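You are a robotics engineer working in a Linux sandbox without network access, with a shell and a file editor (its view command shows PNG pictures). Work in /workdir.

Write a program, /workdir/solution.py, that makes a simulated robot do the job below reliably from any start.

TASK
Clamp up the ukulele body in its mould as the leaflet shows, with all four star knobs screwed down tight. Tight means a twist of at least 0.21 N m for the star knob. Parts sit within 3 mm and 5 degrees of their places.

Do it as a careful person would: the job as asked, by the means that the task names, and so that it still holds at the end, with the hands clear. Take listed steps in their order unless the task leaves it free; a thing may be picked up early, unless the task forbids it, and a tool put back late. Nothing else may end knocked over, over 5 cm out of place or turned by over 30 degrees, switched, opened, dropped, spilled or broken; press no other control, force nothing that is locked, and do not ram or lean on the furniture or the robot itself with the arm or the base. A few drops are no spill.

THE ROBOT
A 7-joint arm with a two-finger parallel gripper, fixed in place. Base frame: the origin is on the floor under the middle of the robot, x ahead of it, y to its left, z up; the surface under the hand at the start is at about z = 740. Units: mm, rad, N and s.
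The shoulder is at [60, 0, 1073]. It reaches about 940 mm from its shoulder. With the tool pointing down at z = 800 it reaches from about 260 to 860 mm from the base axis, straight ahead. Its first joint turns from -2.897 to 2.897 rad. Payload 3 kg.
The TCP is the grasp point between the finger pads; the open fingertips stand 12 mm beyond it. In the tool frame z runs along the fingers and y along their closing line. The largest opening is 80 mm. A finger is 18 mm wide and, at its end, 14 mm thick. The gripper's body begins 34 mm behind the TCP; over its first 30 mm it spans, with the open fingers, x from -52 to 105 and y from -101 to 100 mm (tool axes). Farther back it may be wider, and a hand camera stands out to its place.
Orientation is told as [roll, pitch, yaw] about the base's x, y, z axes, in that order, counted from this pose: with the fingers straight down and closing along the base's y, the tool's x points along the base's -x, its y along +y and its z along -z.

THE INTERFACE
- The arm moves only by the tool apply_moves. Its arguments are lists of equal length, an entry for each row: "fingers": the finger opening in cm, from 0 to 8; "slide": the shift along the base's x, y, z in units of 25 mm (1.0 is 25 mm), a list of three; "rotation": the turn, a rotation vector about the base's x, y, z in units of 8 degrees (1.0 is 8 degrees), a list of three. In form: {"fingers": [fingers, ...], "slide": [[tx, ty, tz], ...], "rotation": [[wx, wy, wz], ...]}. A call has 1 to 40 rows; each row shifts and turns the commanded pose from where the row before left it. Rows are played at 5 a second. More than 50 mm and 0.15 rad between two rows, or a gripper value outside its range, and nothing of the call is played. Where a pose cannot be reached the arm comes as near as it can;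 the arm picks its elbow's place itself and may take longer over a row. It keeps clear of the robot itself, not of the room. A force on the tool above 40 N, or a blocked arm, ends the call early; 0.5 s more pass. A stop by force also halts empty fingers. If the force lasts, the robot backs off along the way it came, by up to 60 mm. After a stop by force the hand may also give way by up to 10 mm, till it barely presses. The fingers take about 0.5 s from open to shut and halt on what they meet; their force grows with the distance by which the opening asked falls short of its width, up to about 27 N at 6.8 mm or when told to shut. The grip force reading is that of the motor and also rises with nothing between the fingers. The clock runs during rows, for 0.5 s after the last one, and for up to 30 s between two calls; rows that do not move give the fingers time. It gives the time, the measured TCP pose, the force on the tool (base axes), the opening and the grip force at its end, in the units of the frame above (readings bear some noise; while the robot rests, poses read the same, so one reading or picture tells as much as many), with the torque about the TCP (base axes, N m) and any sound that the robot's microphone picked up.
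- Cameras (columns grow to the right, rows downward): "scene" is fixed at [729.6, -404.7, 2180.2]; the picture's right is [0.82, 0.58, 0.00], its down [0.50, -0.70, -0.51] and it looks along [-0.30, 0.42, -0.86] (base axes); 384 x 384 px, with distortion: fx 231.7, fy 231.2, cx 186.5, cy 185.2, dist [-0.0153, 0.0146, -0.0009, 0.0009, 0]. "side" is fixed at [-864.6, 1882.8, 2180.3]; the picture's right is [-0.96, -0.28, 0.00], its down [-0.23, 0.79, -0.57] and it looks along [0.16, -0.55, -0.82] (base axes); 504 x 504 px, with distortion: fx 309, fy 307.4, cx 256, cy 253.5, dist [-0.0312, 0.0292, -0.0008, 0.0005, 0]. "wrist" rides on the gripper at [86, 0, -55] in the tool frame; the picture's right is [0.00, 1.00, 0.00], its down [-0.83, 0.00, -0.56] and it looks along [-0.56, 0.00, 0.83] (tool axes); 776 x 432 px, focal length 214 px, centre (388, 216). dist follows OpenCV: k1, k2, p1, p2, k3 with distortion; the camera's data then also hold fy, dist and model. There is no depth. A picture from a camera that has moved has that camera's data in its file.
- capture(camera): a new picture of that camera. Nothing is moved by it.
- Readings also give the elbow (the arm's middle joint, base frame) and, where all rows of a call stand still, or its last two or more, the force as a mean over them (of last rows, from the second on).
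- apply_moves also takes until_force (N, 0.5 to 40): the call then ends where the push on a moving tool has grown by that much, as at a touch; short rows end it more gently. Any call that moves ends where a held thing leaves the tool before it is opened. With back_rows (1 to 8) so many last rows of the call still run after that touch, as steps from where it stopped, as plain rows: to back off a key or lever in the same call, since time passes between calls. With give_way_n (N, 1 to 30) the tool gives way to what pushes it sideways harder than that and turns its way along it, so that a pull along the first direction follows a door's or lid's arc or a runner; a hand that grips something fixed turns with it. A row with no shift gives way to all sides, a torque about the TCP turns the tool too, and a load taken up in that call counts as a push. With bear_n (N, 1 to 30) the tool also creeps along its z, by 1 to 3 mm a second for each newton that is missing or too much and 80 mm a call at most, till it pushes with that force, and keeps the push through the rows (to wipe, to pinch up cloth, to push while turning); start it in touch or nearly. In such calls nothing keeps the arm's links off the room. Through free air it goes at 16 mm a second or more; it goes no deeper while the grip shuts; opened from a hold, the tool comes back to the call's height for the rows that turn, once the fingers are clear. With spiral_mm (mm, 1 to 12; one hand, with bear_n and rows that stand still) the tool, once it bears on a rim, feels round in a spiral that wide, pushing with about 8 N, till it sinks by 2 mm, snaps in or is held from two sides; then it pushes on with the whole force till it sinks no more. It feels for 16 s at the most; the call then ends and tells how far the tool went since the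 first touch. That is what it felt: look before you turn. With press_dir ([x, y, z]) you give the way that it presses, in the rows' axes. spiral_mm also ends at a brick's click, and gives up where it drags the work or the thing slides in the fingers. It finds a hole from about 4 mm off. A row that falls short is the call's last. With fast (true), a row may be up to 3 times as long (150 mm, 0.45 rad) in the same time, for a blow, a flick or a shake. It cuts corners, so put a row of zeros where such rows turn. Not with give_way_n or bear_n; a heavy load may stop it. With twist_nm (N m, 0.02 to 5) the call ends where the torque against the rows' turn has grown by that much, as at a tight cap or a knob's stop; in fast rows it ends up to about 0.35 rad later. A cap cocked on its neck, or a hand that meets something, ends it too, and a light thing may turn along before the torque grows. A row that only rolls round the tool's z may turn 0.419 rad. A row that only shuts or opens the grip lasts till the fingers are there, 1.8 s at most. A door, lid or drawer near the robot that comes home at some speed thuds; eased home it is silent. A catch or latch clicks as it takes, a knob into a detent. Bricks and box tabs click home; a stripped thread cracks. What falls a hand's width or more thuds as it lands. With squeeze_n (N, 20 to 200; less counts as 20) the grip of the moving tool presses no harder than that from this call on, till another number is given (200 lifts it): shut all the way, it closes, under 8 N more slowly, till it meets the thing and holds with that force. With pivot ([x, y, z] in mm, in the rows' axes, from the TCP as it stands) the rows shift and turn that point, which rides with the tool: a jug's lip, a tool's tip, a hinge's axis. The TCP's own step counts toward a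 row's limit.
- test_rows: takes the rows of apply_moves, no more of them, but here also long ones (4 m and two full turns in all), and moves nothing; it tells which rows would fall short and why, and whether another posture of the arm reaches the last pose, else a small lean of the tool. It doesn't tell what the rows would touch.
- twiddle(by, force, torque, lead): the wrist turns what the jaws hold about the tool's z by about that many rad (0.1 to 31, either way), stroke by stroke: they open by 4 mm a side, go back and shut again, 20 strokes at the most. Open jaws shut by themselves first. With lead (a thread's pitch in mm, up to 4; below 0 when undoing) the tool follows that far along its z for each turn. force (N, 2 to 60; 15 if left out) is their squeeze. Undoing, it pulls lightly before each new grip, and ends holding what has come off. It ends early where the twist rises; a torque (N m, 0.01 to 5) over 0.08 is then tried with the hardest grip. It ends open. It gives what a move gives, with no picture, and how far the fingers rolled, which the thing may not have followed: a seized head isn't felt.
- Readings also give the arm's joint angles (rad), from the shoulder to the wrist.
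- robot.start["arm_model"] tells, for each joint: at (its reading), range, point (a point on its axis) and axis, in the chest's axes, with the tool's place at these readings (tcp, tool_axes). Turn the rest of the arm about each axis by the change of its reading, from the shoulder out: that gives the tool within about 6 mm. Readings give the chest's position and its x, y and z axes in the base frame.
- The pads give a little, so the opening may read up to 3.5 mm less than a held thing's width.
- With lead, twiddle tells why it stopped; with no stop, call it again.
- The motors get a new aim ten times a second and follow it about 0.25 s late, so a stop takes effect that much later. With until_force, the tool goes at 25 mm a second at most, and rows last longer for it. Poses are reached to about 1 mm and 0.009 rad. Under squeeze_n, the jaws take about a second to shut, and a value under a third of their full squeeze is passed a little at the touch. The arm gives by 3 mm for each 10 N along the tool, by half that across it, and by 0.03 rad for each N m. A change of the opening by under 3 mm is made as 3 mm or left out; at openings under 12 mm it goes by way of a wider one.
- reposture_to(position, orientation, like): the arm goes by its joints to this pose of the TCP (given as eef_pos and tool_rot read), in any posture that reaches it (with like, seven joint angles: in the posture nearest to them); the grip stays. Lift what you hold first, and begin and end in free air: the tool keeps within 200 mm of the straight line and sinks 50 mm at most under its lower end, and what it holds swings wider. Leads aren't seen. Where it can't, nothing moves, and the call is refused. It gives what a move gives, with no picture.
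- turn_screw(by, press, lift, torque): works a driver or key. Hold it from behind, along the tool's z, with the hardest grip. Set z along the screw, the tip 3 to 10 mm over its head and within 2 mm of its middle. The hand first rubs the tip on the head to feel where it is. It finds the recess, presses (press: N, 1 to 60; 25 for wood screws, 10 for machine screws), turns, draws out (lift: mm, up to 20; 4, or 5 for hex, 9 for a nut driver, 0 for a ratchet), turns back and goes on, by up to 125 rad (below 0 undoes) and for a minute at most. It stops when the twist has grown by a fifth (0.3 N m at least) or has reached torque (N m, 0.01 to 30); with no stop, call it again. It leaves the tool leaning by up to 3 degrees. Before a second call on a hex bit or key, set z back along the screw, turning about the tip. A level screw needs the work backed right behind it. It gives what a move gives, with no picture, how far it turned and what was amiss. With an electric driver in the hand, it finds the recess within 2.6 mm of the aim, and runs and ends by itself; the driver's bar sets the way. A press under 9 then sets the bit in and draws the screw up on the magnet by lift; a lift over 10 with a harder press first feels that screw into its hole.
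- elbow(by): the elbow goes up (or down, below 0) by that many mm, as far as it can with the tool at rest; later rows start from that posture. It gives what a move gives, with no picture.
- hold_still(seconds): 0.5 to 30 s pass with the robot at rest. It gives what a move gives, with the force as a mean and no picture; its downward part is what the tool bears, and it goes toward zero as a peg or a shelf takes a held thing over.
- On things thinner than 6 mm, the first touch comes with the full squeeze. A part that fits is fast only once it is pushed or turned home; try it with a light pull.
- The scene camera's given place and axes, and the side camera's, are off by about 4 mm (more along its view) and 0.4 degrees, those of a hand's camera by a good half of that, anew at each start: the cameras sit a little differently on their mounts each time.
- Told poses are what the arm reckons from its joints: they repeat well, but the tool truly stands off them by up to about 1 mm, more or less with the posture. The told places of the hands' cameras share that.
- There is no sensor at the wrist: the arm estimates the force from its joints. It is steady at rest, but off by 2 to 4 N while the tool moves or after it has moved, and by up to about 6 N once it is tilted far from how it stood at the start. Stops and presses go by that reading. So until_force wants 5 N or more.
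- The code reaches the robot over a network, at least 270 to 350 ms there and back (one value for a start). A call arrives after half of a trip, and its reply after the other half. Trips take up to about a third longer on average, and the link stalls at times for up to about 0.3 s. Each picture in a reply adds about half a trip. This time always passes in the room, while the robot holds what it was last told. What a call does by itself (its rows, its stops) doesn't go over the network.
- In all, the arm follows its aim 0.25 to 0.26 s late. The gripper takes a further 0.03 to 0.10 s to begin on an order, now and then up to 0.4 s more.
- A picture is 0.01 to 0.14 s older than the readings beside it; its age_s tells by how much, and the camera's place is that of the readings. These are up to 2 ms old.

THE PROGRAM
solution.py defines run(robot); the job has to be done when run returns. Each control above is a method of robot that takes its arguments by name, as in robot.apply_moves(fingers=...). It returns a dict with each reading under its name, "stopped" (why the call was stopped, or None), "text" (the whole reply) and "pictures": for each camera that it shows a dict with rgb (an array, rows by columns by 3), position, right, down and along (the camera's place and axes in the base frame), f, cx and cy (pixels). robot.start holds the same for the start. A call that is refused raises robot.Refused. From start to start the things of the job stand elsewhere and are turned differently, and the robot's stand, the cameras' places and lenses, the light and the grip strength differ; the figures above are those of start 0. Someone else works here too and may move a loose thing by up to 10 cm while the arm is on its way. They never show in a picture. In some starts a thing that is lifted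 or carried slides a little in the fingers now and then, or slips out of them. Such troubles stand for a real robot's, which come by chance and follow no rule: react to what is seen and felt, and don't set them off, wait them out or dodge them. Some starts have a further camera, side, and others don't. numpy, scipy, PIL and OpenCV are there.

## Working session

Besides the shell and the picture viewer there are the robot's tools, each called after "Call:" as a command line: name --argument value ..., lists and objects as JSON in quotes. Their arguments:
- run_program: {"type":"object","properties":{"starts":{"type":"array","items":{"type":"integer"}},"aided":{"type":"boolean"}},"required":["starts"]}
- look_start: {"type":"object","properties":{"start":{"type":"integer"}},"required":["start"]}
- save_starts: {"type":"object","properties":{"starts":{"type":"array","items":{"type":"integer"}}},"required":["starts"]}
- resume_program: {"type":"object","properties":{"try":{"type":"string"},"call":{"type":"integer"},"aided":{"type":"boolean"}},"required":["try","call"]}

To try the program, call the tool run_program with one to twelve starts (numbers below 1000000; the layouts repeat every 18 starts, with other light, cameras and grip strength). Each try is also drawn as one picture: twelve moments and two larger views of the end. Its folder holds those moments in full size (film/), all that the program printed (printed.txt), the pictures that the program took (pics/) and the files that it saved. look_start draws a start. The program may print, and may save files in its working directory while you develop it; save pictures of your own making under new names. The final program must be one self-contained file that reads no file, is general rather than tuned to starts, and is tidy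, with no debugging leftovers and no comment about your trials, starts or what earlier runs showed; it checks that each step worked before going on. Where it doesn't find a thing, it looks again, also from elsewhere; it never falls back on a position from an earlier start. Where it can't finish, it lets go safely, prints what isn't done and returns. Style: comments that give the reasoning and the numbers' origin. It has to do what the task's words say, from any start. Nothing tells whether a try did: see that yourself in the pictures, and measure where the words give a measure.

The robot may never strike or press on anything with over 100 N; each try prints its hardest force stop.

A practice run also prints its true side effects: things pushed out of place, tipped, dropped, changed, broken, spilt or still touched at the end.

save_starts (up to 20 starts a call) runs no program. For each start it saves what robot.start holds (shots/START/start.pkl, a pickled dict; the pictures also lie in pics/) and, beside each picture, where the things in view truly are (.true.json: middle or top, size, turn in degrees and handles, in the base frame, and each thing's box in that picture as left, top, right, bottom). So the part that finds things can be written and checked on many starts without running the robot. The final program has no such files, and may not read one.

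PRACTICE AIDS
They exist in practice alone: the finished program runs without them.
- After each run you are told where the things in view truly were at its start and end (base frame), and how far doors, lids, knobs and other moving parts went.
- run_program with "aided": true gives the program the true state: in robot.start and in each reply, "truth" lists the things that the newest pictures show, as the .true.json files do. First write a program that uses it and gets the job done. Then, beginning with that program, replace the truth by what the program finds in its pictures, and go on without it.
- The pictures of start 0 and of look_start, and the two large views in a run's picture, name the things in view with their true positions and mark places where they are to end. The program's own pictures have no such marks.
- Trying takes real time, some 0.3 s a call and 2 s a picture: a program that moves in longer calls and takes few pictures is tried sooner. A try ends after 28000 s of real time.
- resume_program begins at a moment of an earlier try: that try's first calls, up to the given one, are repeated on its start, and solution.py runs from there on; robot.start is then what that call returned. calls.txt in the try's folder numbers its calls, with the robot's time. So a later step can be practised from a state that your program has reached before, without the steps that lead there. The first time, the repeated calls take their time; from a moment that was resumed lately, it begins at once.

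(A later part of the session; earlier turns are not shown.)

View /workdir/shots/0/pics/000_wrist.png

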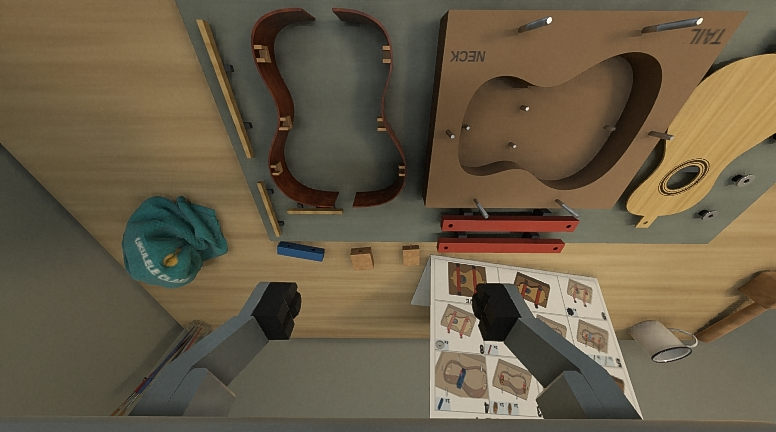

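```bash
cd /workdir; python3 -c "
import json,pickle,glob
for i in range(18):
    s=pickle.load(open(f'shots/{i}/start.pkl','rb'))
    print('---',i,s['eef_pos'],s['tool_rot'],s['chest position'],s['joint angles'],list(s['pictures']))
    seen={}
    for f in glob.glob(f'shots/{i}/pics/*.true.json'):
        for t in json.load(open(f))['things']:
            seen[(t['name'],tuple(t['centre']))]=t
    for k in sorted(seen):
        t=seen[k]; print('   ',t['name'],t['centre'],t['size'],t['yaw'],t['tilt'], {a:b for a,b in t.items() if a not in ('name','centre','size','yaw','tilt','box','foot_top_z')} or '')
"
```

```text
--- 0 [445.1, -192.6, 1045.7] [0.0, 0.0, 0.0] [-0.1, 0.0, 1072.9] [0.002, -0.358, -0.447, 2.482, -0.183, 0.991, -0.318] ['scene', 'wrist', 'side']
    bent side [427.0, -322.0, 778.0] [234.0, 84.0, 50.0] 180.0 0 
    bent side [427.0, -208.0, 778.0] [234.0, 84.0, 50.0] 180.0 0 
    body mould [428.0, 20.0, 800.0] [304.0, 236.0, 94.0] -90.0 0 
    clamp bar [585.0, 20.0, 787.0] [24.0, 234.0, 16.0] 0.0 0 
    clamp bar [637.0, 20.0, 787.0] [24.0, 234.0, 16.0] 0.0 0 
    long brace [395.0, -408.0, 766.0] [7.0, 161.0, 10.0] -90.0 0 
    medium brace [575.0, -408.0, 766.0] [7.0, 115.0, 10.0] -90.0 0 
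    mould workboard [475.0, 20.0, 759.0] [920.0, 370.0, 39.0] -90.0 0 
    neck block [712.0, -249.0, 751.0] [22.0, 44.0, 49.0] -167.0 90 
    short brace [575.0, -325.0, 766.0] [7.0, 100.0, 10.0] 0.0 0 
    soundboard [460.0, 288.0, 768.0] [290.0, 172.0, 3.0] 0.0 0 
    tail block [705.0, -140.0, 747.0] [14.0, 36.0, 49.0] -85.0 90 
    thick washer [510.0, 402.0, 764.0] [22.0, 22.0, 3.0] -90.0 0 
    thick washer [580.0, 402.0, 764.0] [22.0, 22.0, 3.0] -90.0 0 
    waist spreader [692.0, -382.0, 749.0] [19.0, 96.0, 24.0] -101.0 90 
--- 1 [274.6, 350.5, 1017.7] [0.0, 0.0, 0.002] [-0.0, 0.0, 1073.1] [1.004, -0.346, 0.019, 2.587, 0.007, 0.901, 1.014] ['scene', 'wrist', 'side']
    bent side [484.0, 190.0, 778.0] [234.0, 84.0, 50.0] -135.0 0 
    bent side [565.0, 109.0, 778.0] [234.0, 84.0, 50.0] -135.0 0 
    clamp bar [435.0, 463.0, 787.0] [24.0, 234.0, 16.0] 45.0 0 
    clamp bar [472.0, 500.0, 787.0] [24.0, 234.0, 16.0] 45.0 0 
    long brace [603.0, 26.0, 766.0] [7.0, 161.0, 10.0] -45.0 0 
    medium brace [730.0, 153.0, 766.0] [7.0, 115.0, 10.0] -45.0 0 
    neck block [612.0, 376.0, 778.0] [22.0, 44.0, 49.0] -139.0 0 
    short brace [672.0, 212.0, 766.0] [7.0, 100.0, 10.0] 45.0 0 
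    soundboard [157.0, 564.0, 768.0] [290.0, 172.0, 3.0] 45.0 0 
    star knob [-79.0, 631.0, 753.0] [30.0, 26.0, 19.0] 56.0 90 
    star knob [28.0, 724.0, 752.0] [30.0, 26.0, 19.0] 129.0 18 
    star knob [114.0, 779.0, 762.0] [30.0, 26.0, 19.0] -17.0 0 
    star knob [162.0, 822.0, 762.0] [30.0, 26.0, 19.0] 58.0 0 
    tail block [745.0, 305.0, 747.0] [14.0, 36.0, 49.0] -64.0 90 
    thick washer [161.0, 730.0, 764.0] [22.0, 22.0, 3.0] -45.0 0 
    waist spreader [652.0, 283.0, 765.0] [19.0, 96.0, 24.0] 32.0 0 
--- 2 [476.2, -16.5, 1095.0] [0.0, 0.0, 0.0] [-0.1, 0.1, 1072.9] [-0.017, -0.419, -0.019, 2.44, -0.009, 1.121, -0.033] ['scene', 'wrist', 'side']
    bent side [590.0, 155.0, 778.0] [234.0, 84.0, 50.0] -135.0 0 
    bent side [671.0, 74.0, 778.0] [234.0, 84.0, 50.0] -135.0 0 
    clamp bar [541.0, 428.0, 787.0] [24.0, 234.0, 16.0] 45.0 0 
    clamp bar [578.0, 465.0, 787.0] [24.0, 234.0, 16.0] 45.0 0 
    long brace [709.0, -9.0, 766.0] [7.0, 161.0, 10.0] -45.0 0 
    medium brace [837.0, 118.0, 766.0] [7.0, 115.0, 10.0] -45.0 0 
    neck block [720.0, 284.0, 778.0] [22.0, 44.0, 49.0] -101.0 0 
    short brace [778.0, 177.0, 766.0] [7.0, 100.0, 10.0] 45.0 0 
    soundboard [263.0, 529.0, 768.0] [290.0, 172.0, 3.0] 45.0 0 
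    star knob [66.0, 624.0, 749.0] [30.0, 26.0, 19.0] 41.0 0 
    star knob [86.0, 520.0, 762.0] [30.0, 26.0, 19.0] 158.0 0 
    star knob [127.0, 612.0, 762.0] [30.0, 26.0, 19.0] 60.0 0 
    star knob [226.0, 713.0, 762.0] [30.0, 26.0, 19.0] -132.0 0 
    tail block [829.0, 294.0, 765.0] [14.0, 36.0, 49.0] 146.0 0 
    waist spreader [882.0, 234.0, 749.0] [19.0, 96.0, 24.0] 31.0 90 
--- 3 [339.1, -177.6, 1088.9] [0.0, 0.0, 0.001] [0.1, -0.0, 1072.9] [-0.375, -0.719, -0.169, 2.672, -0.12, 1.185, -0.459] ['scene', 'wrist', 'side']
    bent side [427.0, -272.0, 778.0] [234.0, 84.0, 50.0] -180.0 0 
    bent side [427.0, -157.0, 778.0] [234.0, 84.0, 50.0] -180.0 0 
    clamp bar [585.0, 70.0, 787.0] [24.0, 234.0, 16.0] 0.0 0 
    clamp bar [637.0, 70.0, 787.0] [24.0, 234.0, 16.0] 0.0 0 
    long brace [395.0, -358.0, 766.0] [7.0, 161.0, 10.0] -90.0 0 
    medium brace [575.0, -358.0, 766.0] [7.0, 115.0, 10.0] -90.0 0 
    neck block [619.0, -172.0, 778.0] [22.0, 44.0, 49.0] 18.0 0 
    short brace [575.0, -275.0, 766.0] [7.0, 100.0, 10.0] 0.0 0 
    soundboard [460.0, 338.0, 768.0] [290.0, 172.0, 3.0] 0.0 0 
    star knob [277.0, 375.0, 752.0] [30.0, 26.0, 19.0] 76.0 54 
    tail block [707.0, -181.0, 747.0] [14.0, 36.0, 49.0] 43.0 90 
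    thick washer [370.0, 452.0, 764.0] [22.0, 22.0, 3.0] -90.0 0 
    thick washer [440.0, 452.0, 764.0] [22.0, 22.0, 3.0] -90.0 0 
    thick washer [510.0, 452.0, 764.0] [22.0, 22.0, 3.0] -90.0 0 
    thick washer [580.0, 452.0, 764.0] [22.0, 22.0, 3.0] -90.0 0 
    waist spreader [656.0, -278.0, 765.0] [19.0, 96.0, 24.0] -34.0 0 
--- 4 [404.3, -89.5, 1033.6] [0.0, 0.002, 0.0] [-0.1, 0.0, 1073.0] [-0.236, -0.559, -0.019, 2.716, -0.012, 0.984, -0.244] ['scene', 'wrist', 'side']
    bent side [577.0, -322.0, 778.0] [234.0, 84.0, 50.0] -180.0 0 
    bent side [577.0, -208.0, 778.0] [234.0, 84.0, 50.0] -180.0 0 
    clamp bar [735.0, 20.0, 787.0] [24.0, 234.0, 16.0] 0.0 0 
    clamp bar [787.0, 20.0, 787.0] [24.0, 234.0, 16.0] 0.0 0 
    long brace [545.0, -408.0, 766.0] [7.0, 161.0, 10.0] -90.0 0 
    medium brace [725.0, -408.0, 766.0] [7.0, 115.0, 10.0] -90.0 0 
    neck block [839.0, -258.0, 765.0] [22.0, 44.0, 49.0] -161.0 0 
    soundboard [610.0, 288.0, 768.0] [290.0, 172.0, 3.0] 0.0 0 
    star knob [506.0, 450.0, 762.0] [30.0, 26.0, 19.0] -84.0 0 
    star knob [829.0, 442.0, 752.0] [30.0, 26.0, 19.0] -128.0 54 
    tail block [831.0, -329.0, 765.0] [14.0, 36.0, 49.0] 160.0 0 
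    thick washer [520.0, 402.0, 764.0] [22.0, 22.0, 3.0] -90.0 0 
    thick washer [590.0, 402.0, 764.0] [22.0, 22.0, 3.0] -90.0 0 
    thick washer [660.0, 402.0, 764.0] [22.0, 22.0, 3.0] -90.0 0 
    thick washer [730.0, 402.0, 764.0] [22.0, 22.0, 3.0] -90.0 0 
    waist spreader [776.0, -295.0, 765.0] [19.0, 96.0, 24.0] 11.0 0 
--- 5 [237.2, 345.6, 1054.3] [0.0, 0.0, 0.0] [0.2, 0.1, 1073.1] [1.079, -0.471, 0.017, 2.594, 0.009, 1.019, 1.089] ['scene', 'wrist', 'side']
    bent side [519.0, 155.0, 778.0] [234.0, 84.0, 50.0] -135.0 0 
    bent side [601.0, 74.0, 778.0] [234.0, 84.0, 50.0] -135.0 0 
    clamp bar [470.0, 428.0, 787.0] [24.0, 234.0, 16.0] 45.0 0 
    clamp bar [507.0, 465.0, 787.0] [24.0, 234.0, 16.0] 45.0 0 
    long brace [639.0, -9.0, 766.0] [7.0, 161.0, 10.0] -45.0 0 
    medium brace [766.0, 118.0, 766.0] [7.0, 115.0, 10.0] -45.0 0 
    neck block [647.0, 343.0, 778.0] [22.0, 44.0, 49.0] 142.0 0 
    short brace [707.0, 177.0, 766.0] [7.0, 100.0, 10.0] 45.0 0 
    soundboard [192.0, 529.0, 768.0] [290.0, 172.0, 3.0] 45.0 0 
    star knob [-47.0, 594.0, 753.0] [30.0, 26.0, 19.0] 43.0 90 
    star knob [37.0, 606.0, 762.0] [30.0, 26.0, 19.0] -45.0 0 
    tail block [809.0, 247.0, 747.0] [14.0, 36.0, 49.0] 126.0 90 
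    thick washer [98.0, 595.0, 764.0] [22.0, 22.0, 3.0] -45.0 0 
    thick washer [147.0, 645.0, 764.0] [22.0, 22.0, 3.0] -45.0 0 
    thick washer [197.0, 694.0, 764.0] [22.0, 22.0, 3.0] -45.0 0 
    waist spreader [749.0, 294.0, 760.0] [19.0, 96.0, 24.0] 159.0 10 
--- 6 [168.8, 499.2, 1036.9] [0.0, 0.0, 0.0] [-0.0, 0.1, 1073.1] [1.353, -0.07, 0.003, 2.244, 0.0, 0.967, 1.356] ['scene', 'wrist', 'side']
    bent side [590.0, 226.0, 778.0] [234.0, 84.0, 50.0] -135.0 0 
    bent side [671.0, 145.0, 778.0] [234.0, 84.0, 50.0] -135.0 0 
    clamp bar [541.0, 499.0, 787.0] [24.0, 234.0, 16.0] 45.0 0 
    clamp bar [578.0, 535.0, 787.0] [24.0, 234.0, 16.0] 45.0 0 
    long brace [709.0, 62.0, 766.0] [7.0, 161.0, 10.0] -45.0 0 
    medium brace [837.0, 189.0, 766.0] [7.0, 115.0, 10.0] -45.0 0 
    neck block [716.0, 423.0, 778.0] [22.0, 44.0, 49.0] 55.0 0 
    short brace [778.0, 247.0, 766.0] [7.0, 100.0, 10.0] 45.0 0 
    soundboard [263.0, 600.0, 768.0] [290.0, 172.0, 3.0] 45.0 0 
    star knob [40.0, 674.0, 749.0] [30.0, 26.0, 19.0] -159.0 0 
    tail block [826.0, 341.0, 765.0] [14.0, 36.0, 49.0] -140.0 0 
    thick washer [119.0, 617.0, 764.0] [22.0, 22.0, 3.0] -45.0 0 
    thick washer [168.0, 666.0, 764.0] [22.0, 22.0, 3.0] -45.0 0 
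    thick washer [218.0, 716.0, 764.0] [22.0, 22.0, 3.0] -45.0 0 
    thick washer [267.0, 765.0, 764.0] [22.0, 22.0, 3.0] -45.0 0 
    waist spreader [773.0, 332.0, 765.0] [19.0, 96.0, 24.0] 29.0 0 
--- 7 [287.0, 469.7, 1008.3] [0.0, 0.0, 0.002] [0.0, 0.0, 1072.9] [1.117, -0.003, 0.003, 2.244, 0.0, 0.901, 1.119] ['scene', 'wrist', 'side']
    bent side [484.0, 190.0, 778.0] [234.0, 84.0, 50.0] -135.0 0 
    bent side [565.0, 109.0, 778.0] [234.0, 84.0, 50.0] -135.0 0 
    body mould [324.0, 352.0, 800.0] [304.0, 236.0, 94.0] -45.0 0 
    clamp bar [435.0, 463.0, 787.0] [24.0, 234.0, 16.0] 45.0 0 
    clamp bar [472.0, 500.0, 787.0] [24.0, 234.0, 16.0] 45.0 0 
    long brace [603.0, 26.0, 766.0] [7.0, 161.0, 10.0] -45.0 0 
    mould workboard [357.0, 385.0, 759.0] [920.0, 370.0, 39.0] -45.0 0 
    neck block [723.0, 336.0, 751.0] [22.0, 44.0, 49.0] -116.0 90 
    soundboard [157.0, 564.0, 768.0] [290.0, 172.0, 3.0] 45.0 0 
    star knob [-43.0, 609.0, 762.0] [30.0, 26.0, 19.0] -10.0 0 
    star knob [2.0, 641.0, 762.0] [30.0, 26.0, 19.0] -45.0 0 
    star knob [23.0, 693.0, 762.0] [30.0, 26.0, 19.0] -62.0 0 
    star knob [136.0, 782.0, 762.0] [30.0, 26.0, 19.0] 20.0 0 
    tail block [763.0, 308.0, 747.0] [14.0, 36.0, 49.0] -125.0 90 
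    thick washer [161.0, 730.0, 764.0] [22.0, 22.0, 3.0] -45.0 0 
    waist spreader [704.0, 244.0, 765.0] [19.0, 96.0, 24.0] 45.0 0 
--- 8 [383.8, -156.5, 1034.7] [0.002, 0.0, 0.0] [0.2, -0.2, 1073.1] [-0.429, -0.546, -0.021, 2.705, -0.012, 0.983, -0.44] ['scene', 'wrist', 'side']
    bent side [427.0, -272.0, 778.0] [234.0, 84.0, 50.0] -180.0 0 
    bent side [427.0, -157.0, 778.0] [234.0, 84.0, 50.0] -180.0 0 
    clamp bar [585.0, 70.0, 787.0] [24.0, 234.0, 16.0] 0.0 0 
    clamp bar [637.0, 70.0, 787.0] [24.0, 234.0, 16.0] 0.0 0 
    long brace [395.0, -358.0, 766.0] [7.0, 161.0, 10.0] -90.0 0 
    medium brace [575.0, -358.0, 766.0] [7.0, 115.0, 10.0] -90.0 0 
    neck block [620.0, -155.0, 778.0] [22.0, 44.0, 49.0] -72.0 0 
    short brace [575.0, -275.0, 766.0] [7.0, 100.0, 10.0] 0.0 0 
    soundboard [460.0, 338.0, 768.0] [290.0, 172.0, 3.0] 0.0 0 
    star knob [376.0, 578.0, 749.0] [30.0, 26.0, 19.0] -120.0 180 
    star knob [651.0, 471.0, 762.0] [30.0, 26.0, 19.0] 105.0 0 
    tail block [655.0, -90.0, 778.0] [14.0, 36.0, 49.0] -61.0 0 
    thick washer [440.0, 452.0, 764.0] [22.0, 22.0, 3.0] -90.0 0 
    thick washer [510.0, 452.0, 764.0] [22.0, 22.0, 3.0] -90.0 0 
    thick washer [580.0, 452.0, 764.0] [22.0, 22.0, 3.0] -90.0 0 
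    waist spreader [693.0, -350.0, 760.0] [19.0, 96.0, 24.0] 120.0 10 
--- 9 [401.3, 86.2, 1105.0] [0.0, 0.002, 0.0] [-0.2, 0.1, 1073.0] [0.227, -0.642, 0.017, 2.587, 0.01, 1.199, 0.237] ['scene', 'wrist', 'side']
    bent side [555.0, 190.0, 778.0] [234.0, 84.0, 50.0] -135.0 0 
    bent side [636.0, 109.0, 778.0] [234.0, 84.0, 50.0] -135.0 0 
    body mould [395.0, 352.0, 800.0] [304.0, 236.0, 94.0] -45.0 0 
    clamp bar [506.0, 463.0, 787.0] [24.0, 234.0, 16.0] 45.0 0 
    clamp bar [542.0, 500.0, 787.0] [24.0, 234.0, 16.0] 45.0 0 
    long brace [674.0, 26.0, 766.0] [7.0, 161.0, 10.0] -45.0 0 
    medium brace [801.0, 153.0, 766.0] [7.0, 115.0, 10.0] -45.0 0 
    neck block [757.0, 355.0, 765.0] [22.0, 44.0, 49.0] 164.0 0 
    short brace [742.0, 212.0, 766.0] [7.0, 100.0, 10.0] 45.0 0 
    soundboard [228.0, 564.0, 768.0] [290.0, 172.0, 3.0] 45.0 0 
    star knob [-56.0, 606.0, 749.0] [30.0, 26.0, 19.0] -109.0 180 
    star knob [6.0, 641.0, 749.0] [30.0, 26.0, 19.0] -148.0 0 
    star knob [83.0, 651.0, 762.0] [30.0, 26.0, 19.0] -149.0 0 
    star knob [212.0, 815.0, 762.0] [30.0, 26.0, 19.0] 104.0 0 
    tail block [695.0, 333.0, 778.0] [14.0, 36.0, 49.0] -64.0 0 
    waist spreader [828.0, 298.0, 749.0] [19.0, 96.0, 24.0] -91.0 90 
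--- 10 [401.8, 271.9, 1090.2] [0.0, -0.002, 0.0] [-0.0, 0.1, 1073.0] [0.649, -0.351, 0.021, 2.393, 0.007, 1.1, 0.665] ['scene', 'wrist', 'side']
    bent side [484.0, 190.0, 778.0] [234.0, 84.0, 50.0] -135.0 0 
    bent side [565.0, 109.0, 778.0] [234.0, 84.0, 50.0] -135.0 0 
    body mould [324.0, 352.0, 800.0] [304.0, 236.0, 94.0] -45.0 0 
    clamp bar [435.0, 463.0, 787.0] [24.0, 234.0, 16.0] 45.0 0 
    clamp bar [472.0, 500.0, 787.0] [24.0, 234.0, 16.0] 45.0 0 
    long brace [603.0, 26.0, 766.0] [7.0, 161.0, 10.0] -45.0 0 
    medium brace [730.0, 153.0, 766.0] [7.0, 115.0, 10.0] -45.0 0 
    neck block [737.0, 229.0, 778.0] [22.0, 44.0, 49.0] 94.0 0 
    short brace [672.0, 212.0, 766.0] [7.0, 100.0, 10.0] 45.0 0 
    soundboard [157.0, 564.0, 768.0] [290.0, 172.0, 3.0] 45.0 0 
    star knob [-30.0, 567.0, 762.0] [30.0, 26.0, 19.0] 145.0 0 
    star knob [18.0, 652.0, 762.0] [30.0, 26.0, 19.0] -151.0 0 
    star knob [30.0, 726.0, 752.0] [30.0, 26.0, 19.0] 43.0 55 
    star knob [106.0, 772.0, 762.0] [30.0, 26.0, 19.0] -151.0 0 
    tail block [664.0, 398.0, 759.0] [14.0, 36.0, 49.0] 110.0 90 
    waist spreader [694.0, 352.0, 749.0] [19.0, 96.0, 24.0] -173.0 90 
--- 11 [385.0, 168.1, 1024.4] [0.0, 0.0, 0.0] [-0.0, -0.2, 1073.1] [0.449, -0.51, 0.03, 2.705, 0.017, 0.944, 0.463] ['scene', 'wrist', 'side']
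    bent side [555.0, 190.0, 778.0] [234.0, 84.0, 50.0] -135.0 0 
    bent side [636.0, 109.0, 778.0] [234.0, 84.0, 50.0] -135.0 0 
    body mould [395.0, 352.0, 800.0] [304.0, 236.0, 94.0] -45.0 0 
    clamp bar [506.0, 463.0, 787.0] [24.0, 234.0, 16.0] 45.0 0 
    clamp bar [542.0, 500.0, 787.0] [24.0, 234.0, 16.0] 45.0 0 
    long brace [674.0, 26.0, 766.0] [7.0, 161.0, 10.0] -45.0 0 
    medium brace [801.0, 153.0, 766.0] [7.0, 115.0, 10.0] -45.0 0 
    neck block [760.0, 394.0, 764.0] [22.0, 44.0, 49.0] 144.0 90 
    short brace [742.0, 212.0, 766.0] [7.0, 100.0, 10.0] 45.0 0 
    soundboard [228.0, 564.0, 768.0] [290.0, 172.0, 3.0] 45.0 0 
    star knob [6.0, 550.0, 762.0] [30.0, 26.0, 19.0] 48.0 0 
    star knob [32.0, 590.0, 762.0] [30.0, 26.0, 19.0] 31.0 0 
    star knob [71.0, 719.0, 753.0] [30.0, 26.0, 19.0] 43.0 90 
    star knob [74.0, 773.0, 749.0] [30.0, 26.0, 19.0] -143.0 0 
    tail block [810.0, 242.0, 778.0] [14.0, 36.0, 49.0] -8.0 0 
    waist spreader [672.0, 394.0, 765.0] [19.0, 96.0, 24.0] -120.0 0 
--- 12 [318.9, -279.9, 1025.6] [0.0, 0.001, 0.005] [0.2, -0.1, 1073.0] [-0.782, -0.457, -0.042, 2.66, -0.024, 0.939, -0.81] ['scene', 'wrist', 'side']
    bent side [427.0, -372.0, 778.0] [234.0, 84.0, 50.0] -180.0 0 
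    bent side [427.0, -257.0, 778.0] [234.0, 84.0, 50.0] -180.0 0 
    clamp bar [585.0, -30.0, 787.0] [24.0, 234.0, 16.0] 0.0 0 
    clamp bar [637.0, -30.0, 787.0] [24.0, 234.0, 16.0] 0.0 0 
    long brace [395.0, -458.0, 766.0] [7.0, 161.0, 10.0] -90.0 0 
    medium brace [575.0, -458.0, 766.0] [7.0, 115.0, 10.0] -90.0 0 
    neck block [590.0, -294.0, 778.0] [22.0, 44.0, 49.0] -102.0 0 
    short brace [575.0, -375.0, 766.0] [7.0, 100.0, 10.0] 0.0 0 
    soundboard [460.0, 238.0, 768.0] [290.0, 172.0, 3.0] 0.0 0 
    star knob [348.0, 411.0, 762.0] [30.0, 26.0, 19.0] -100.0 0 
    star knob [459.0, 392.0, 762.0] [30.0, 26.0, 19.0] -88.0 0 
    tail block [680.0, -428.0, 765.0] [14.0, 36.0, 49.0] -90.0 0 
    thick washer [440.0, 352.0, 764.0] [22.0, 22.0, 3.0] -90.0 0 
    thick washer [510.0, 352.0, 764.0] [22.0, 22.0, 3.0] -90.0 0 
    thick washer [580.0, 352.0, 764.0] [22.0, 22.0, 3.0] -90.0 0 
    waist spreader [658.0, -340.0, 765.0] [19.0, 96.0, 24.0] 27.0 0 
--- 13 [404.1, 103.7, 1087.4] [0.0, 0.0, 0.0] [0.1, -0.2, 1073.1] [0.274, -0.606, 0.016, 2.608, 0.01, 1.14, 0.283] ['scene', 'wrist', 'side']
    bent side [627.0, -322.0, 778.0] [234.0, 84.0, 50.0] 180.0 0 
    bent side [627.0, -208.0, 778.0] [234.0, 84.0, 50.0] 180.0 0 
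    clamp bar [785.0, 20.0, 787.0] [24.0, 234.0, 16.0] 0.0 0 
    clamp bar [837.0, 20.0, 787.0] [24.0, 234.0, 16.0] 0.0 0 
    long brace [595.0, -408.0, 766.0] [7.0, 161.0, 10.0] -90.0 0 
    medium brace [775.0, -408.0, 766.0] [7.0, 115.0, 10.0] -90.0 0 
    neck block [785.0, -226.0, 778.0] [22.0, 44.0, 49.0] -68.0 0 
    short brace [775.0, -325.0, 766.0] [7.0, 100.0, 10.0] 0.0 0 
    soundboard [660.0, 288.0, 768.0] [290.0, 172.0, 3.0] 0.0 0 
    star knob [474.0, 478.0, 755.0] [30.0, 26.0, 19.0] -112.0 90 
    star knob [489.0, 501.0, 749.0] [30.0, 26.0, 19.0] -85.0 0 
    tail block [850.0, -128.0, 778.0] [14.0, 36.0, 49.0] 120.0 0 
    thick washer [570.0, 402.0, 764.0] [22.0, 22.0, 3.0] -90.0 0 
    thick washer [640.0, 402.0, 764.0] [22.0, 22.0, 3.0] -90.0 0 
    thick washer [710.0, 402.0, 764.0] [22.0, 22.0, 3.0] -90.0 0 
    waist spreader [894.0, -300.0, 749.0] [19.0, 96.0, 24.0] -99.0 90 
--- 14 [455.4, 197.9, 1019.7] [0.0, 0.0, 0.0] [-0.1, 0.1, 1073.2] [0.45, -0.251, 0.014, 2.489, 0.003, 0.904, 0.461] ['scene', 'wrist', 'side']
    bent side [527.0, -272.0, 778.0] [234.0, 84.0, 50.0] 180.0 0 
    bent side [527.0, -158.0, 778.0] [234.0, 84.0, 50.0] 180.0 0 
    clamp bar [685.0, 70.0, 787.0] [24.0, 234.0, 16.0] 0.0 0 
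    clamp bar [737.0, 70.0, 787.0] [24.0, 234.0, 16.0] 0.0 0 
    long brace [495.0, -358.0, 766.0] [7.0, 161.0, 10.0] -90.0 0 
    medium brace [675.0, -358.0, 766.0] [7.0, 115.0, 10.0] -90.0 0 
    neck block [680.0, -115.0, 778.0] [22.0, 44.0, 49.0] -67.0 0 
    short brace [675.0, -275.0, 766.0] [7.0, 100.0, 10.0] 0.0 0 
    soundboard [560.0, 338.0, 768.0] [290.0, 172.0, 3.0] 0.0 0 
    star knob [410.0, 546.0, 749.0] [30.0, 26.0, 19.0] -141.0 0 
    tail block [800.0, -242.0, 747.0] [14.0, 36.0, 49.0] 174.0 90 
    thick washer [470.0, 452.0, 764.0] [22.0, 22.0, 3.0] -90.0 0 
    thick washer [540.0, 452.0, 764.0] [22.0, 22.0, 3.0] -90.0 0 
    thick washer [610.0, 452.0, 764.0] [22.0, 22.0, 3.0] -90.0 0 
    thick washer [680.0, 452.0, 764.0] [22.0, 22.0, 3.0] -90.0 0 
    waist spreader [720.0, -275.0, 765.0] [19.0, 96.0, 24.0] 0.0 0 
--- 15 [69.6, 385.9, 1047.8] [0.002, 0.0, 0.0] [-0.1, 0.3, 1073.0] [1.255, -0.49, 0.279, 2.609, 0.155, 1.011, 1.421] ['scene', 'wrist', 'side']
    bent side [555.0, 190.0, 778.0] [234.0, 84.0, 50.0] -135.0 0 
    bent side [636.0, 109.0, 778.0] [234.0, 84.0, 50.0] -135.0 0 
    clamp bar [506.0, 463.0, 787.0] [24.0, 234.0, 16.0] 45.0 0 
    clamp bar [542.0, 500.0, 787.0] [24.0, 234.0, 16.0] 45.0 0 
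    long brace [674.0, 26.0, 766.0] [7.0, 161.0, 10.0] -45.0 0 
    medium brace [801.0, 153.0, 766.0] [7.0, 115.0, 10.0] -45.0 0 
    neck block [770.0, 347.0, 765.0] [22.0, 44.0, 49.0] -113.0 0 
    short brace [742.0, 212.0, 766.0] [7.0, 100.0, 10.0] 45.0 0 
    soundboard [228.0, 564.0, 768.0] [290.0, 172.0, 3.0] 45.0 0 
    star knob [-2.0, 561.0, 762.0] [30.0, 26.0, 19.0] -64.0 0 
    tail block [690.0, 378.0, 778.0] [14.0, 36.0, 49.0] 98.0 0 
    thick washer [83.0, 581.0, 764.0] [22.0, 22.0, 3.0] -45.0 0 
    thick washer [133.0, 631.0, 764.0] [22.0, 22.0, 3.0] -45.0 0 
    thick washer [182.0, 680.0, 764.0] [22.0, 22.0, 3.0] -45.0 0 
    thick washer [232.0, 730.0, 764.0] [22.0, 22.0, 3.0] -45.0 0 
    waist spreader [804.0, 251.0, 765.0] [19.0, 96.0, 24.0] -166.0 0 
--- 16 [387.0, -130.7, 1016.9] [-0.001, 0.0, 0.0] [-0.0, -0.0, 1073.0] [-0.361, -0.546, -0.019, 2.754, -0.012, 0.934, -0.37] ['scene', 'wrist', 'side']
    bent side [477.0, -272.0, 778.0] [234.0, 84.0, 50.0] -180.0 0 
    bent side [477.0, -157.0, 778.0] [234.0, 84.0, 50.0] -180.0 0 
    clamp bar [635.0, 70.0, 787.0] [24.0, 234.0, 16.0] 0.0 0 
    clamp bar [687.0, 70.0, 787.0] [24.0, 234.0, 16.0] 0.0 0 
    long brace [445.0, -358.0, 766.0] [7.0, 161.0, 10.0] -90.0 0 
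    medium brace [625.0, -358.0, 766.0] [7.0, 115.0, 10.0] -90.0 0 
    neck block [637.0, -133.0, 778.0] [22.0, 44.0, 49.0] 67.0 0 
    short brace [625.0, -275.0, 766.0] [7.0, 100.0, 10.0] 0.0 0 
    soundboard [510.0, 338.0, 768.0] [290.0, 172.0, 3.0] 0.0 0 
    star knob [347.0, 459.0, 762.0] [30.0, 26.0, 19.0] 61.0 0 
    tail block [732.0, -325.0, 765.0] [14.0, 36.0, 49.0] 101.0 0 
    thick washer [420.0, 452.0, 764.0] [22.0, 22.0, 3.0] -90.0 0 
    thick washer [490.0, 452.0, 764.0] [22.0, 22.0, 3.0] -90.0 0 
    thick washer [560.0, 452.0, 764.0] [22.0, 22.0, 3.0] -90.0 0 
    thick washer [630.0, 452.0, 764.0] [22.0, 22.0, 3.0] -90.0 0 
    waist spreader [707.0, -122.0, 765.0] [19.0, 96.0, 24.0] 155.0 0 
--- 17 [449.0, 48.3, 1054.9] [0.0, 0.0, 0.002] [0.1, 0.2, 1072.8] [0.112, -0.461, 0.012, 2.583, 0.005, 1.019, 0.119] ['scene', 'wrist', 'side']
    bent side [477.0, -222.0, 778.0] [234.0, 84.0, 50.0] 180.0 0 
    bent side [477.0, -108.0, 778.0] [234.0, 84.0, 50.0] 180.0 0 
    clamp bar [635.0, 120.0, 787.0] [24.0, 234.0, 16.0] 0.0 0 
    clamp bar [687.0, 120.0, 787.0] [24.0, 234.0, 16.0] 0.0 0 
    long brace [445.0, -308.0, 766.0] [7.0, 161.0, 10.0] -90.0 0 
    medium brace [625.0, -308.0, 766.0] [7.0, 115.0, 10.0] -90.0 0 
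    neck block [741.0, -261.0, 765.0] [22.0, 44.0, 49.0] -102.0 0 
    short brace [625.0, -225.0, 766.0] [7.0, 100.0, 10.0] 0.0 0 
    soundboard [510.0, 388.0, 768.0] [290.0, 172.0, 3.0] 0.0 0 
    star knob [473.0, 591.0, 753.0] [30.0, 26.0, 19.0] -12.0 90 
    tail block [741.0, -154.0, 765.0] [14.0, 36.0, 49.0] 143.0 0 
    thick washer [420.0, 502.0, 764.0] [22.0, 22.0, 3.0] -90.0 0 
    thick washer [490.0, 502.0, 764.0] [22.0, 22.0, 3.0] -90.0 0 
    thick washer [560.0, 502.0, 764.0] [22.0, 22.0, 3.0] -90.0 0 
    thick washer [630.0, 502.0, 764.0] [22.0, 22.0, 3.0] -90.0 0 
    waist spreader [658.0, -85.0, 765.0] [19.0, 96.0, 24.0] -177.0 0 
```

```bash
cd /workdir; mkdir -p v; python3 -c "
import cv2,numpy as np
for n,ids in enumerate([range(1,7),range(7,13),range(12,18)]):
    ims=[cv2.imread(f'shots/{i}/pics/000_wrist.png') for i in ids]
    cv2.imwrite(f'v/w{n}.png',np.vstack([np.hstack(ims[k:k+2]) for k in (0,2,4)]))
"
```

```text
(no output)
```

View /workdir/v/w0.png

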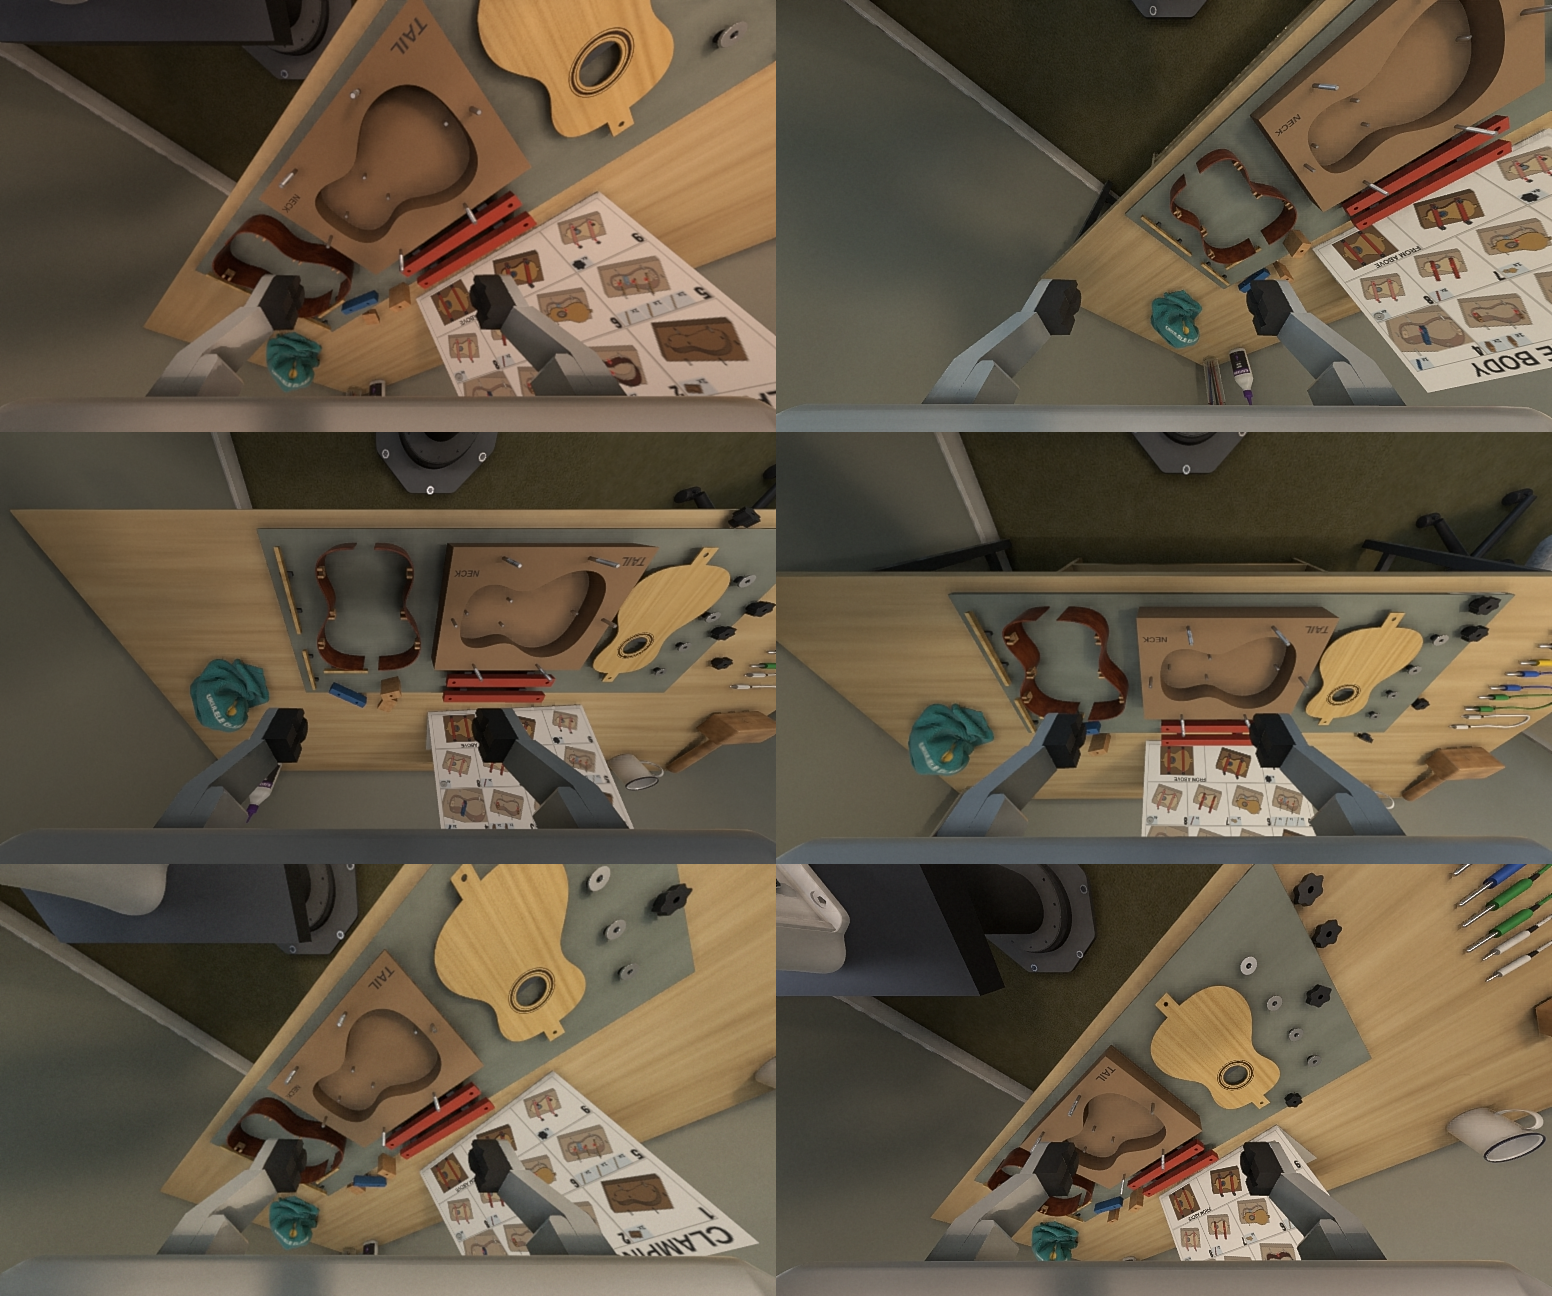

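```bash
cd /workdir; mkdir -p dev; cat > dev/base0.py <<'EOF'
import numpy as np, cv2, json, pickle
from scipy.spatial.transform import Rotation as Rot
R0 = np.diag([-1.0, 1.0, -1.0])
def rpy2R(rpy): return Rot.from_euler('xyz', rpy).as_matrix() @ R0
def R2rpy(R): return Rot.from_matrix(R @ R0).as_euler('xyz')
def rz(a): return Rot.from_rotvec([0,0,a]).as_matrix()
def ry(a): return Rot.from_rotvec([0,a,0]).as_matrix()
def rx(a): return Rot.from_rotvec([a,0,0]).as_matrix()
class Arm:
    def __init__(s, robot):
        s.r=robot; s.last=robot.start; s.f=8.0
    @property
    def p(s): return np.array(s.last['eef_pos'],float)
    @property
    def R(s): return rpy2R(s.last['tool_rot'])
    def go(s,p,R=None,f=None,step=40,**kw):
        if R is None: R=s.R
        if f is not None: s.f=f
        d=np.array(p,float)-s.p; w=Rot.from_matrix(R@s.R.T).as_rotvec()
        n=int(max(1,np.ceil(np.linalg.norm(d)/step),np.ceil(np.linalg.norm(w)/0.14)))
        s.last=s.r.apply_moves(fingers=[s.f]*n,slide=[list(d/n/25)]*n,rotation=[list(w/n/np.radians(8))]*n,**kw)
        return s.last
EOF
cat dev/base0.py > solution.py; cat >> solution.py <<'EOF'
def run(robot):
    a=Arm(robot)
    r=a.go([560,120,1050],ry(-0.3)@R0); print(r['text']); print({k:type(v) for k,v in r.items()}); print(list(r['pictures']))
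    r=robot.capture(camera='wrist'); print(r['text']); print(r.keys())
    for p,pt in [([680,120,1050],-0.5),([700,60,1000],-0.5),([700,200,1000],-0.5),([700,60,920],-0.5),([700,200,920],-0.5)]:
        r=a.go(p,ry(pt)@R0); print(r['text'])
        r=robot.capture(camera='wrist')
    print(robot.test_rows(fingers=[8],slide=[[20,0,0]],rotation=[[0,0,0]]))
    print([k for k in dir(robot)])
EOF
```

```text
(no output)
```

Call:
run_program --starts '[0]' --aided true

```text
start 0: the program ran to its end; ended at 14 s after 13 calls; force stops 0; side effects: none; picture: runs/002_start0/film.png
truly, at the start (base frame, mm): bent side middle [427.0, -322.0, 778.0], turned 180.0 degrees; bent side middle [427.0, -208.0, 778.0], turned 180.0 degrees; neck block middle [712.0, -249.0, 751.0], turned -167.0 degrees; tail block middle [705.0, -140.0, 747.0], turned -85.0 degrees; waist spreader middle [692.0, -382.0, 749.0], turned -101.0 degrees; medium brace middle [575.0, -408.0, 766.0], turned -90.0 degrees; short brace middle [575.0, -325.0, 766.0], turned 0.0 degrees; long brace middle [395.0, -408.0, 766.0], turned -90.0 degrees; soundboard middle [460.0, 288.0, 768.0], turned 0.0 degrees; clamp bar middle [585.0, 20.0, 787.0], turned 0.0 degrees; clamp bar middle [637.0, 20.0, 787.0], turned 0.0 degrees; thick washer middle [510.0, 402.0, 764.0], turned -90.0 degrees; thick washer middle [580.0, 402.0, 764.0], turned -90.0 degrees; body mould middle [428.0, 20.0, 800.0], turned -90.0 degrees; mould workboard middle [475.0, 20.0, 759.0], turned -90.0 degrees
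truly, at the end (base frame, mm): bent side middle [427.0, -322.0, 778.0], turned 180.0 degrees; bent side middle [427.0, -208.0, 778.0], turned 180.0 degrees; neck block middle [712.0, -249.0, 751.0], turned -167.0 degrees; tail block middle [705.0, -140.0, 747.0], turned -85.0 degrees; waist spreader middle [692.0, -382.0, 749.0], turned -101.0 degrees; medium brace middle [575.0, -408.0, 766.0], turned -90.0 degrees; short brace middle [575.0, -325.0, 766.0], turned 0.0 degrees; long brace middle [395.0, -408.0, 766.0], turned -90.0 degrees; soundboard middle [460.0, 288.0, 768.0], turned 0.0 degrees; clamp bar middle [585.0, 20.0, 787.0], turned 0.0 degrees; clamp bar middle [637.0, 20.0, 787.0], turned 0.0 degrees; mould leaflet middle [835.0, 94.0, 873.0], turned -100.0 degrees; mould workboard middle [475.0, 20.0, 759.0], turned -90.0 degrees; body mould middle [428.0, 20.0, 800.0], turned -90.0 degrees
hes the last pose from here)', 'truth': [{'name': 'bent side', 'centre': [427.0, -322.0, 778.0], 'size': [234.0, 84.0, 50.0], 'yaw': 180.0, 'tilt': 0, 'foot_top_z': [753.0, 803.0]}, {'name': 'bent side', 'centre': [427.0, -208.0, 778.0], 'size': [234.0, 84.0, 50.0], 'yaw': 180.0, 'tilt': 0, 'foot_top_z': [753.0, 803.0]}, {'name': 'neck block', 'centre': [712.0, -249.0, 751.0], 'size': [22.0, 44.0, 49.0], 'yaw': -167.0, 'tilt': 90, 'foot_top_z': [740.0, 762.0]}, {'name': 'tail block', 'centre': [705.0, -140.0, 747.0], 'size': [14.0, 36.0, 49.0], 'yaw': -85.0, 'tilt': 90, 'foot_top_z': [740.0, 754.0]}, {'name': 'waist spreader', 'centre': [692.0, -382.0, 749.0], 'size': [19.0, 96.0, 24.0], 'yaw': -101.0, 'tilt': 90, 'foot_top_z': [740.0, 759.0]}, {'name': 'medium brace', 'centre': [575.0, -408.0, 766.0], 'size': [7.0, 115.0, 10.0], 'yaw': -90.0, 'tilt': 0, 'foot_top_z':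 [761.0, 771.0]}, {'name': 'short brace', 'centre': [575.0, -325.0, 766.0], 'size': [7.0, 100.0, 10.0], 'yaw': 0.0, 'tilt': 0, 'foot_top_z': [761.0, 771.0]}, {'name': 'long brace', 'centre': [395.0, -408.0, 766.0], 'size': [7.0, 161.0, 10.0], 'yaw': -90.0, 'tilt': 0, 'foot_top_z': [761.0, 771.0]}, {'name': 'soundboard', 'centre': [460.0, 288.0, 768.0], 'size': [290.0, 172.0, 3.0], 'yaw': 0.0, 'tilt': 0, 'foot_top_z': [767.0, 769.0]}, {'name': 'clamp bar', 'centre': [585.0, 20.0, 787.0], 'size': [24.0, 234.0, 16.0], 'yaw': 0.0, 'tilt': 0, 'foot_top_z': [779.0, 795.0]}, {'name': 'clamp bar', 'centre': [637.0, 20.0, 787.0], 'size': [24.0, 234.0, 16.0], 'yaw': 0.0, 'tilt': 0, 'foot_top_z': [779.0, 795.0]}, {'name': 'mould leaflet', 'centre': [835.0, 94.0, 873.0], 'size': [420.0, 193.0, 265.0], 'yaw': -100.0, 'tilt': 0, 'foot_top_z': [740.0, 1005.0]}, {'name': 'mould workboard', 'centre': [475.0, 20.0, 759.0], 'size': [920.0, 370.0, 39.0], 'yaw': -90.0, 'tilt': 0, 'foot_top_z': [740.0, 779.0]}, {'name': 'body mould', 'centre': [428.0, 20.0, 800.0], 'size': [304.0, 236.0, 94.0], 'yaw': -90.0, 'tilt': 0, 'foot_top_z': [753.0, 846.0]}], 'pictures': {}}
['Refused', '__class__', '__delattr__', '__dict__', '__dir__', '__doc__', '__eq__', '__firstlineno__', '__format__', '__ge__', '__getattr__', '__getattribute__', '__getstate__', '__gt__', '__hash__', '__init__', '__init_subclass__', '__le__', '__lt__', '__module__', '__ne__', '__new__', '__reduce__', '__reduce_ex__', '__repr__', '__setattr__', '__sizeof__', '__static_attributes__', '__str__', '__subclasshook__', '__weakref__', '_answer', '_n', 'start']
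```

```bash
cd /workdir; ls runs/002_start0 runs/002_start0/pics runs/002_start0/film; cut -c1-400 runs/002_start0/printed.txt | head -60; cat runs/002_start0/calls.txt | cut -c1-200
```

```text
runs/002_start0:
calls.txt
film
film.png
pics
printed.txt
solution.py

runs/002_start0/film:
00_0s.png
01_0s.png
02_6s.png
03_6s.png
04_6s.png
05_6s.png
06_13s.png
07_13s.png
08_13s.png
09_13s.png
10_14s.png
11_14s.png

runs/002_start0/pics:
000_scene.json
000_scene.png
000_side.json
000_side.png
000_wrist.json
000_wrist.png
002_wrist.json
002_wrist.png
004_wrist.json
004_wrist.png
007_wrist.json
007_wrist.png
009_wrist.json
009_wrist.png
011_wrist.json
011_wrist.png
014_wrist.json
014_wrist.png
t: 2.5
eef_pos: [560.3, 120.3, 1050.0]
tool_rot: [-0.003, -0.295, -0.002]
force: [0.2, 0.0, 0.5]
torque: [-0.06, -0.12, -0.11]
opening: 80.1
gripper_force: 0.1
joint angles: [0.232, -0.192, 0.016, 2.436, -0.124, 0.616, 0.34]
elbow: [80.0, 6.0, 1399.2]
joints allow a turn about the tool's z of: [1.745, -4.538]
chest position: [-0.2, 0.0, 1072.9]
chest axes: [[1.0, 0.0001, 0.0001], [-0.0001, 1.0, 0.0], [-0.0001, 0.0, 1.0]]
{'stopped': <class 'NoneType'>, 'text': <class 'str'>, 't': <class 'float'>, 'eef_pos': <class 'list'>, 'tool_rot': <class 'list'>, 'force': <class 'list'>, 'torque': <class 'list'>, 'opening': <class 'float'>, 'gripper_force': <class 'float'>, 'joint angles': <class 'list'>, 'elbow': <class 'list'>, "joints allow a turn about the tool's z of": <class 'list'>, 'chest position': <class 'list'>, 'ch
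[]
taken
dict_keys(['stopped', 'text', 'taken', 'truth', 'pictures'])
t: 4.4
eef_pos: [680.8, 120.1, 1050.8]
tool_rot: [0.0, -0.504, 0.005]
force: [-1.3, -0.1, 0.4]
torque: [0.02, -0.07, -0.22]
opening: 80.1
gripper_force: 0.0
joint angles: [0.19, 0.096, -0.002, 2.183, -0.241, 0.374, 0.386]
elbow: [170.1, 21.0, 1380.1]
joints allow a turn about the tool's z of: [1.745, -4.014]
chest position: [-0.1, 0.1, 1072.9]
chest axes: [[1.0, 0.0, 0.0], [0.0, 1.0, -0.0001], [0.0, 0.0001, 1.0]]
t: 6.3
eef_pos: [699.5, 59.1, 999.3]
tool_rot: [0.009, -0.503, -0.006]
force: [0.6, 0.1, 0.2]
torque: [-0.04, 0.01, -0.25]
opening: 80.1
gripper_force: 0.0
joint angles: [0.094, 0.206, -0.01, 2.192, -0.138, 0.244, 0.215]
elbow: [205.0, 13.1, 1366.1]
joints allow a turn about the tool's z of: [2.618, -4.538]
chest position: [-0.1, -0.1, 1072.9]
chest axes: [[1.0, -0.0001, 0.0], [0.0001, 1.0, 0.0], [0.0, 0.0, 1.0]]
t: 8.4
eef_pos: [700.2, 200.3, 999.9]
tool_rot: [-0.007, -0.499, -0.002]
force: [1.5, 0.0, -0.7]
torque: [-0.06, 0.06, -0.04]
opening: 80.1
gripper_force: 0.1
joint angles: [0.372, 0.283, -0.075, 2.053, -0.387, 0.354, 0.641]
elbow: [217.8, 54.9, 1353.9]
joints allow a turn about the tool's z of: [2.443, -4.538]
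chest position: [-0.1, -0.1, 1072.9]
chest axes: [[1.0, 0.0, 0.0], [0.0, 1.0, 0.0], [0.0, 0.0, 1.0]]
t: 10.8
eef_pos: [699.7, 59.4, 920.3]
tool_rot: [-0.002, -0.501, 0.002]
force: [-1.2, 0.5, 0.5]
torque: [0.04, -0.14, 0.01]
opening: 80.1
gripper_force: 0.2
joint angles: [0.089, 0.365, -0.028, 2.199, -0.293, 0.082, 0.351]
1 2.5 s apply_moves
2 2.8 s capture
3 4.4 s apply_moves
4 4.7 s capture
5 6.3 s apply_moves
6 6.7 s capture
7 8.4 s apply_moves
8 8.7 s capture
9 10.8 s apply_moves
10 11.1 s capture
11 12.8 s apply_moves
12 13.2 s capture
13 13.6 s test_rows
```

```bash
cd /workdir; python3 -c "
import cv2,numpy as np
ims=[cv2.imread(f'runs/002_start0/pics/{i:03d}_wrist.png')[::-1,::-1] for i in (2,4,7,9,11,14)]
cv2.imwrite(f'v/a.png',np.vstack([np.hstack(ims[k:k+2]) for k in (0,2,4)]))
"
```

```text
(no output)
```

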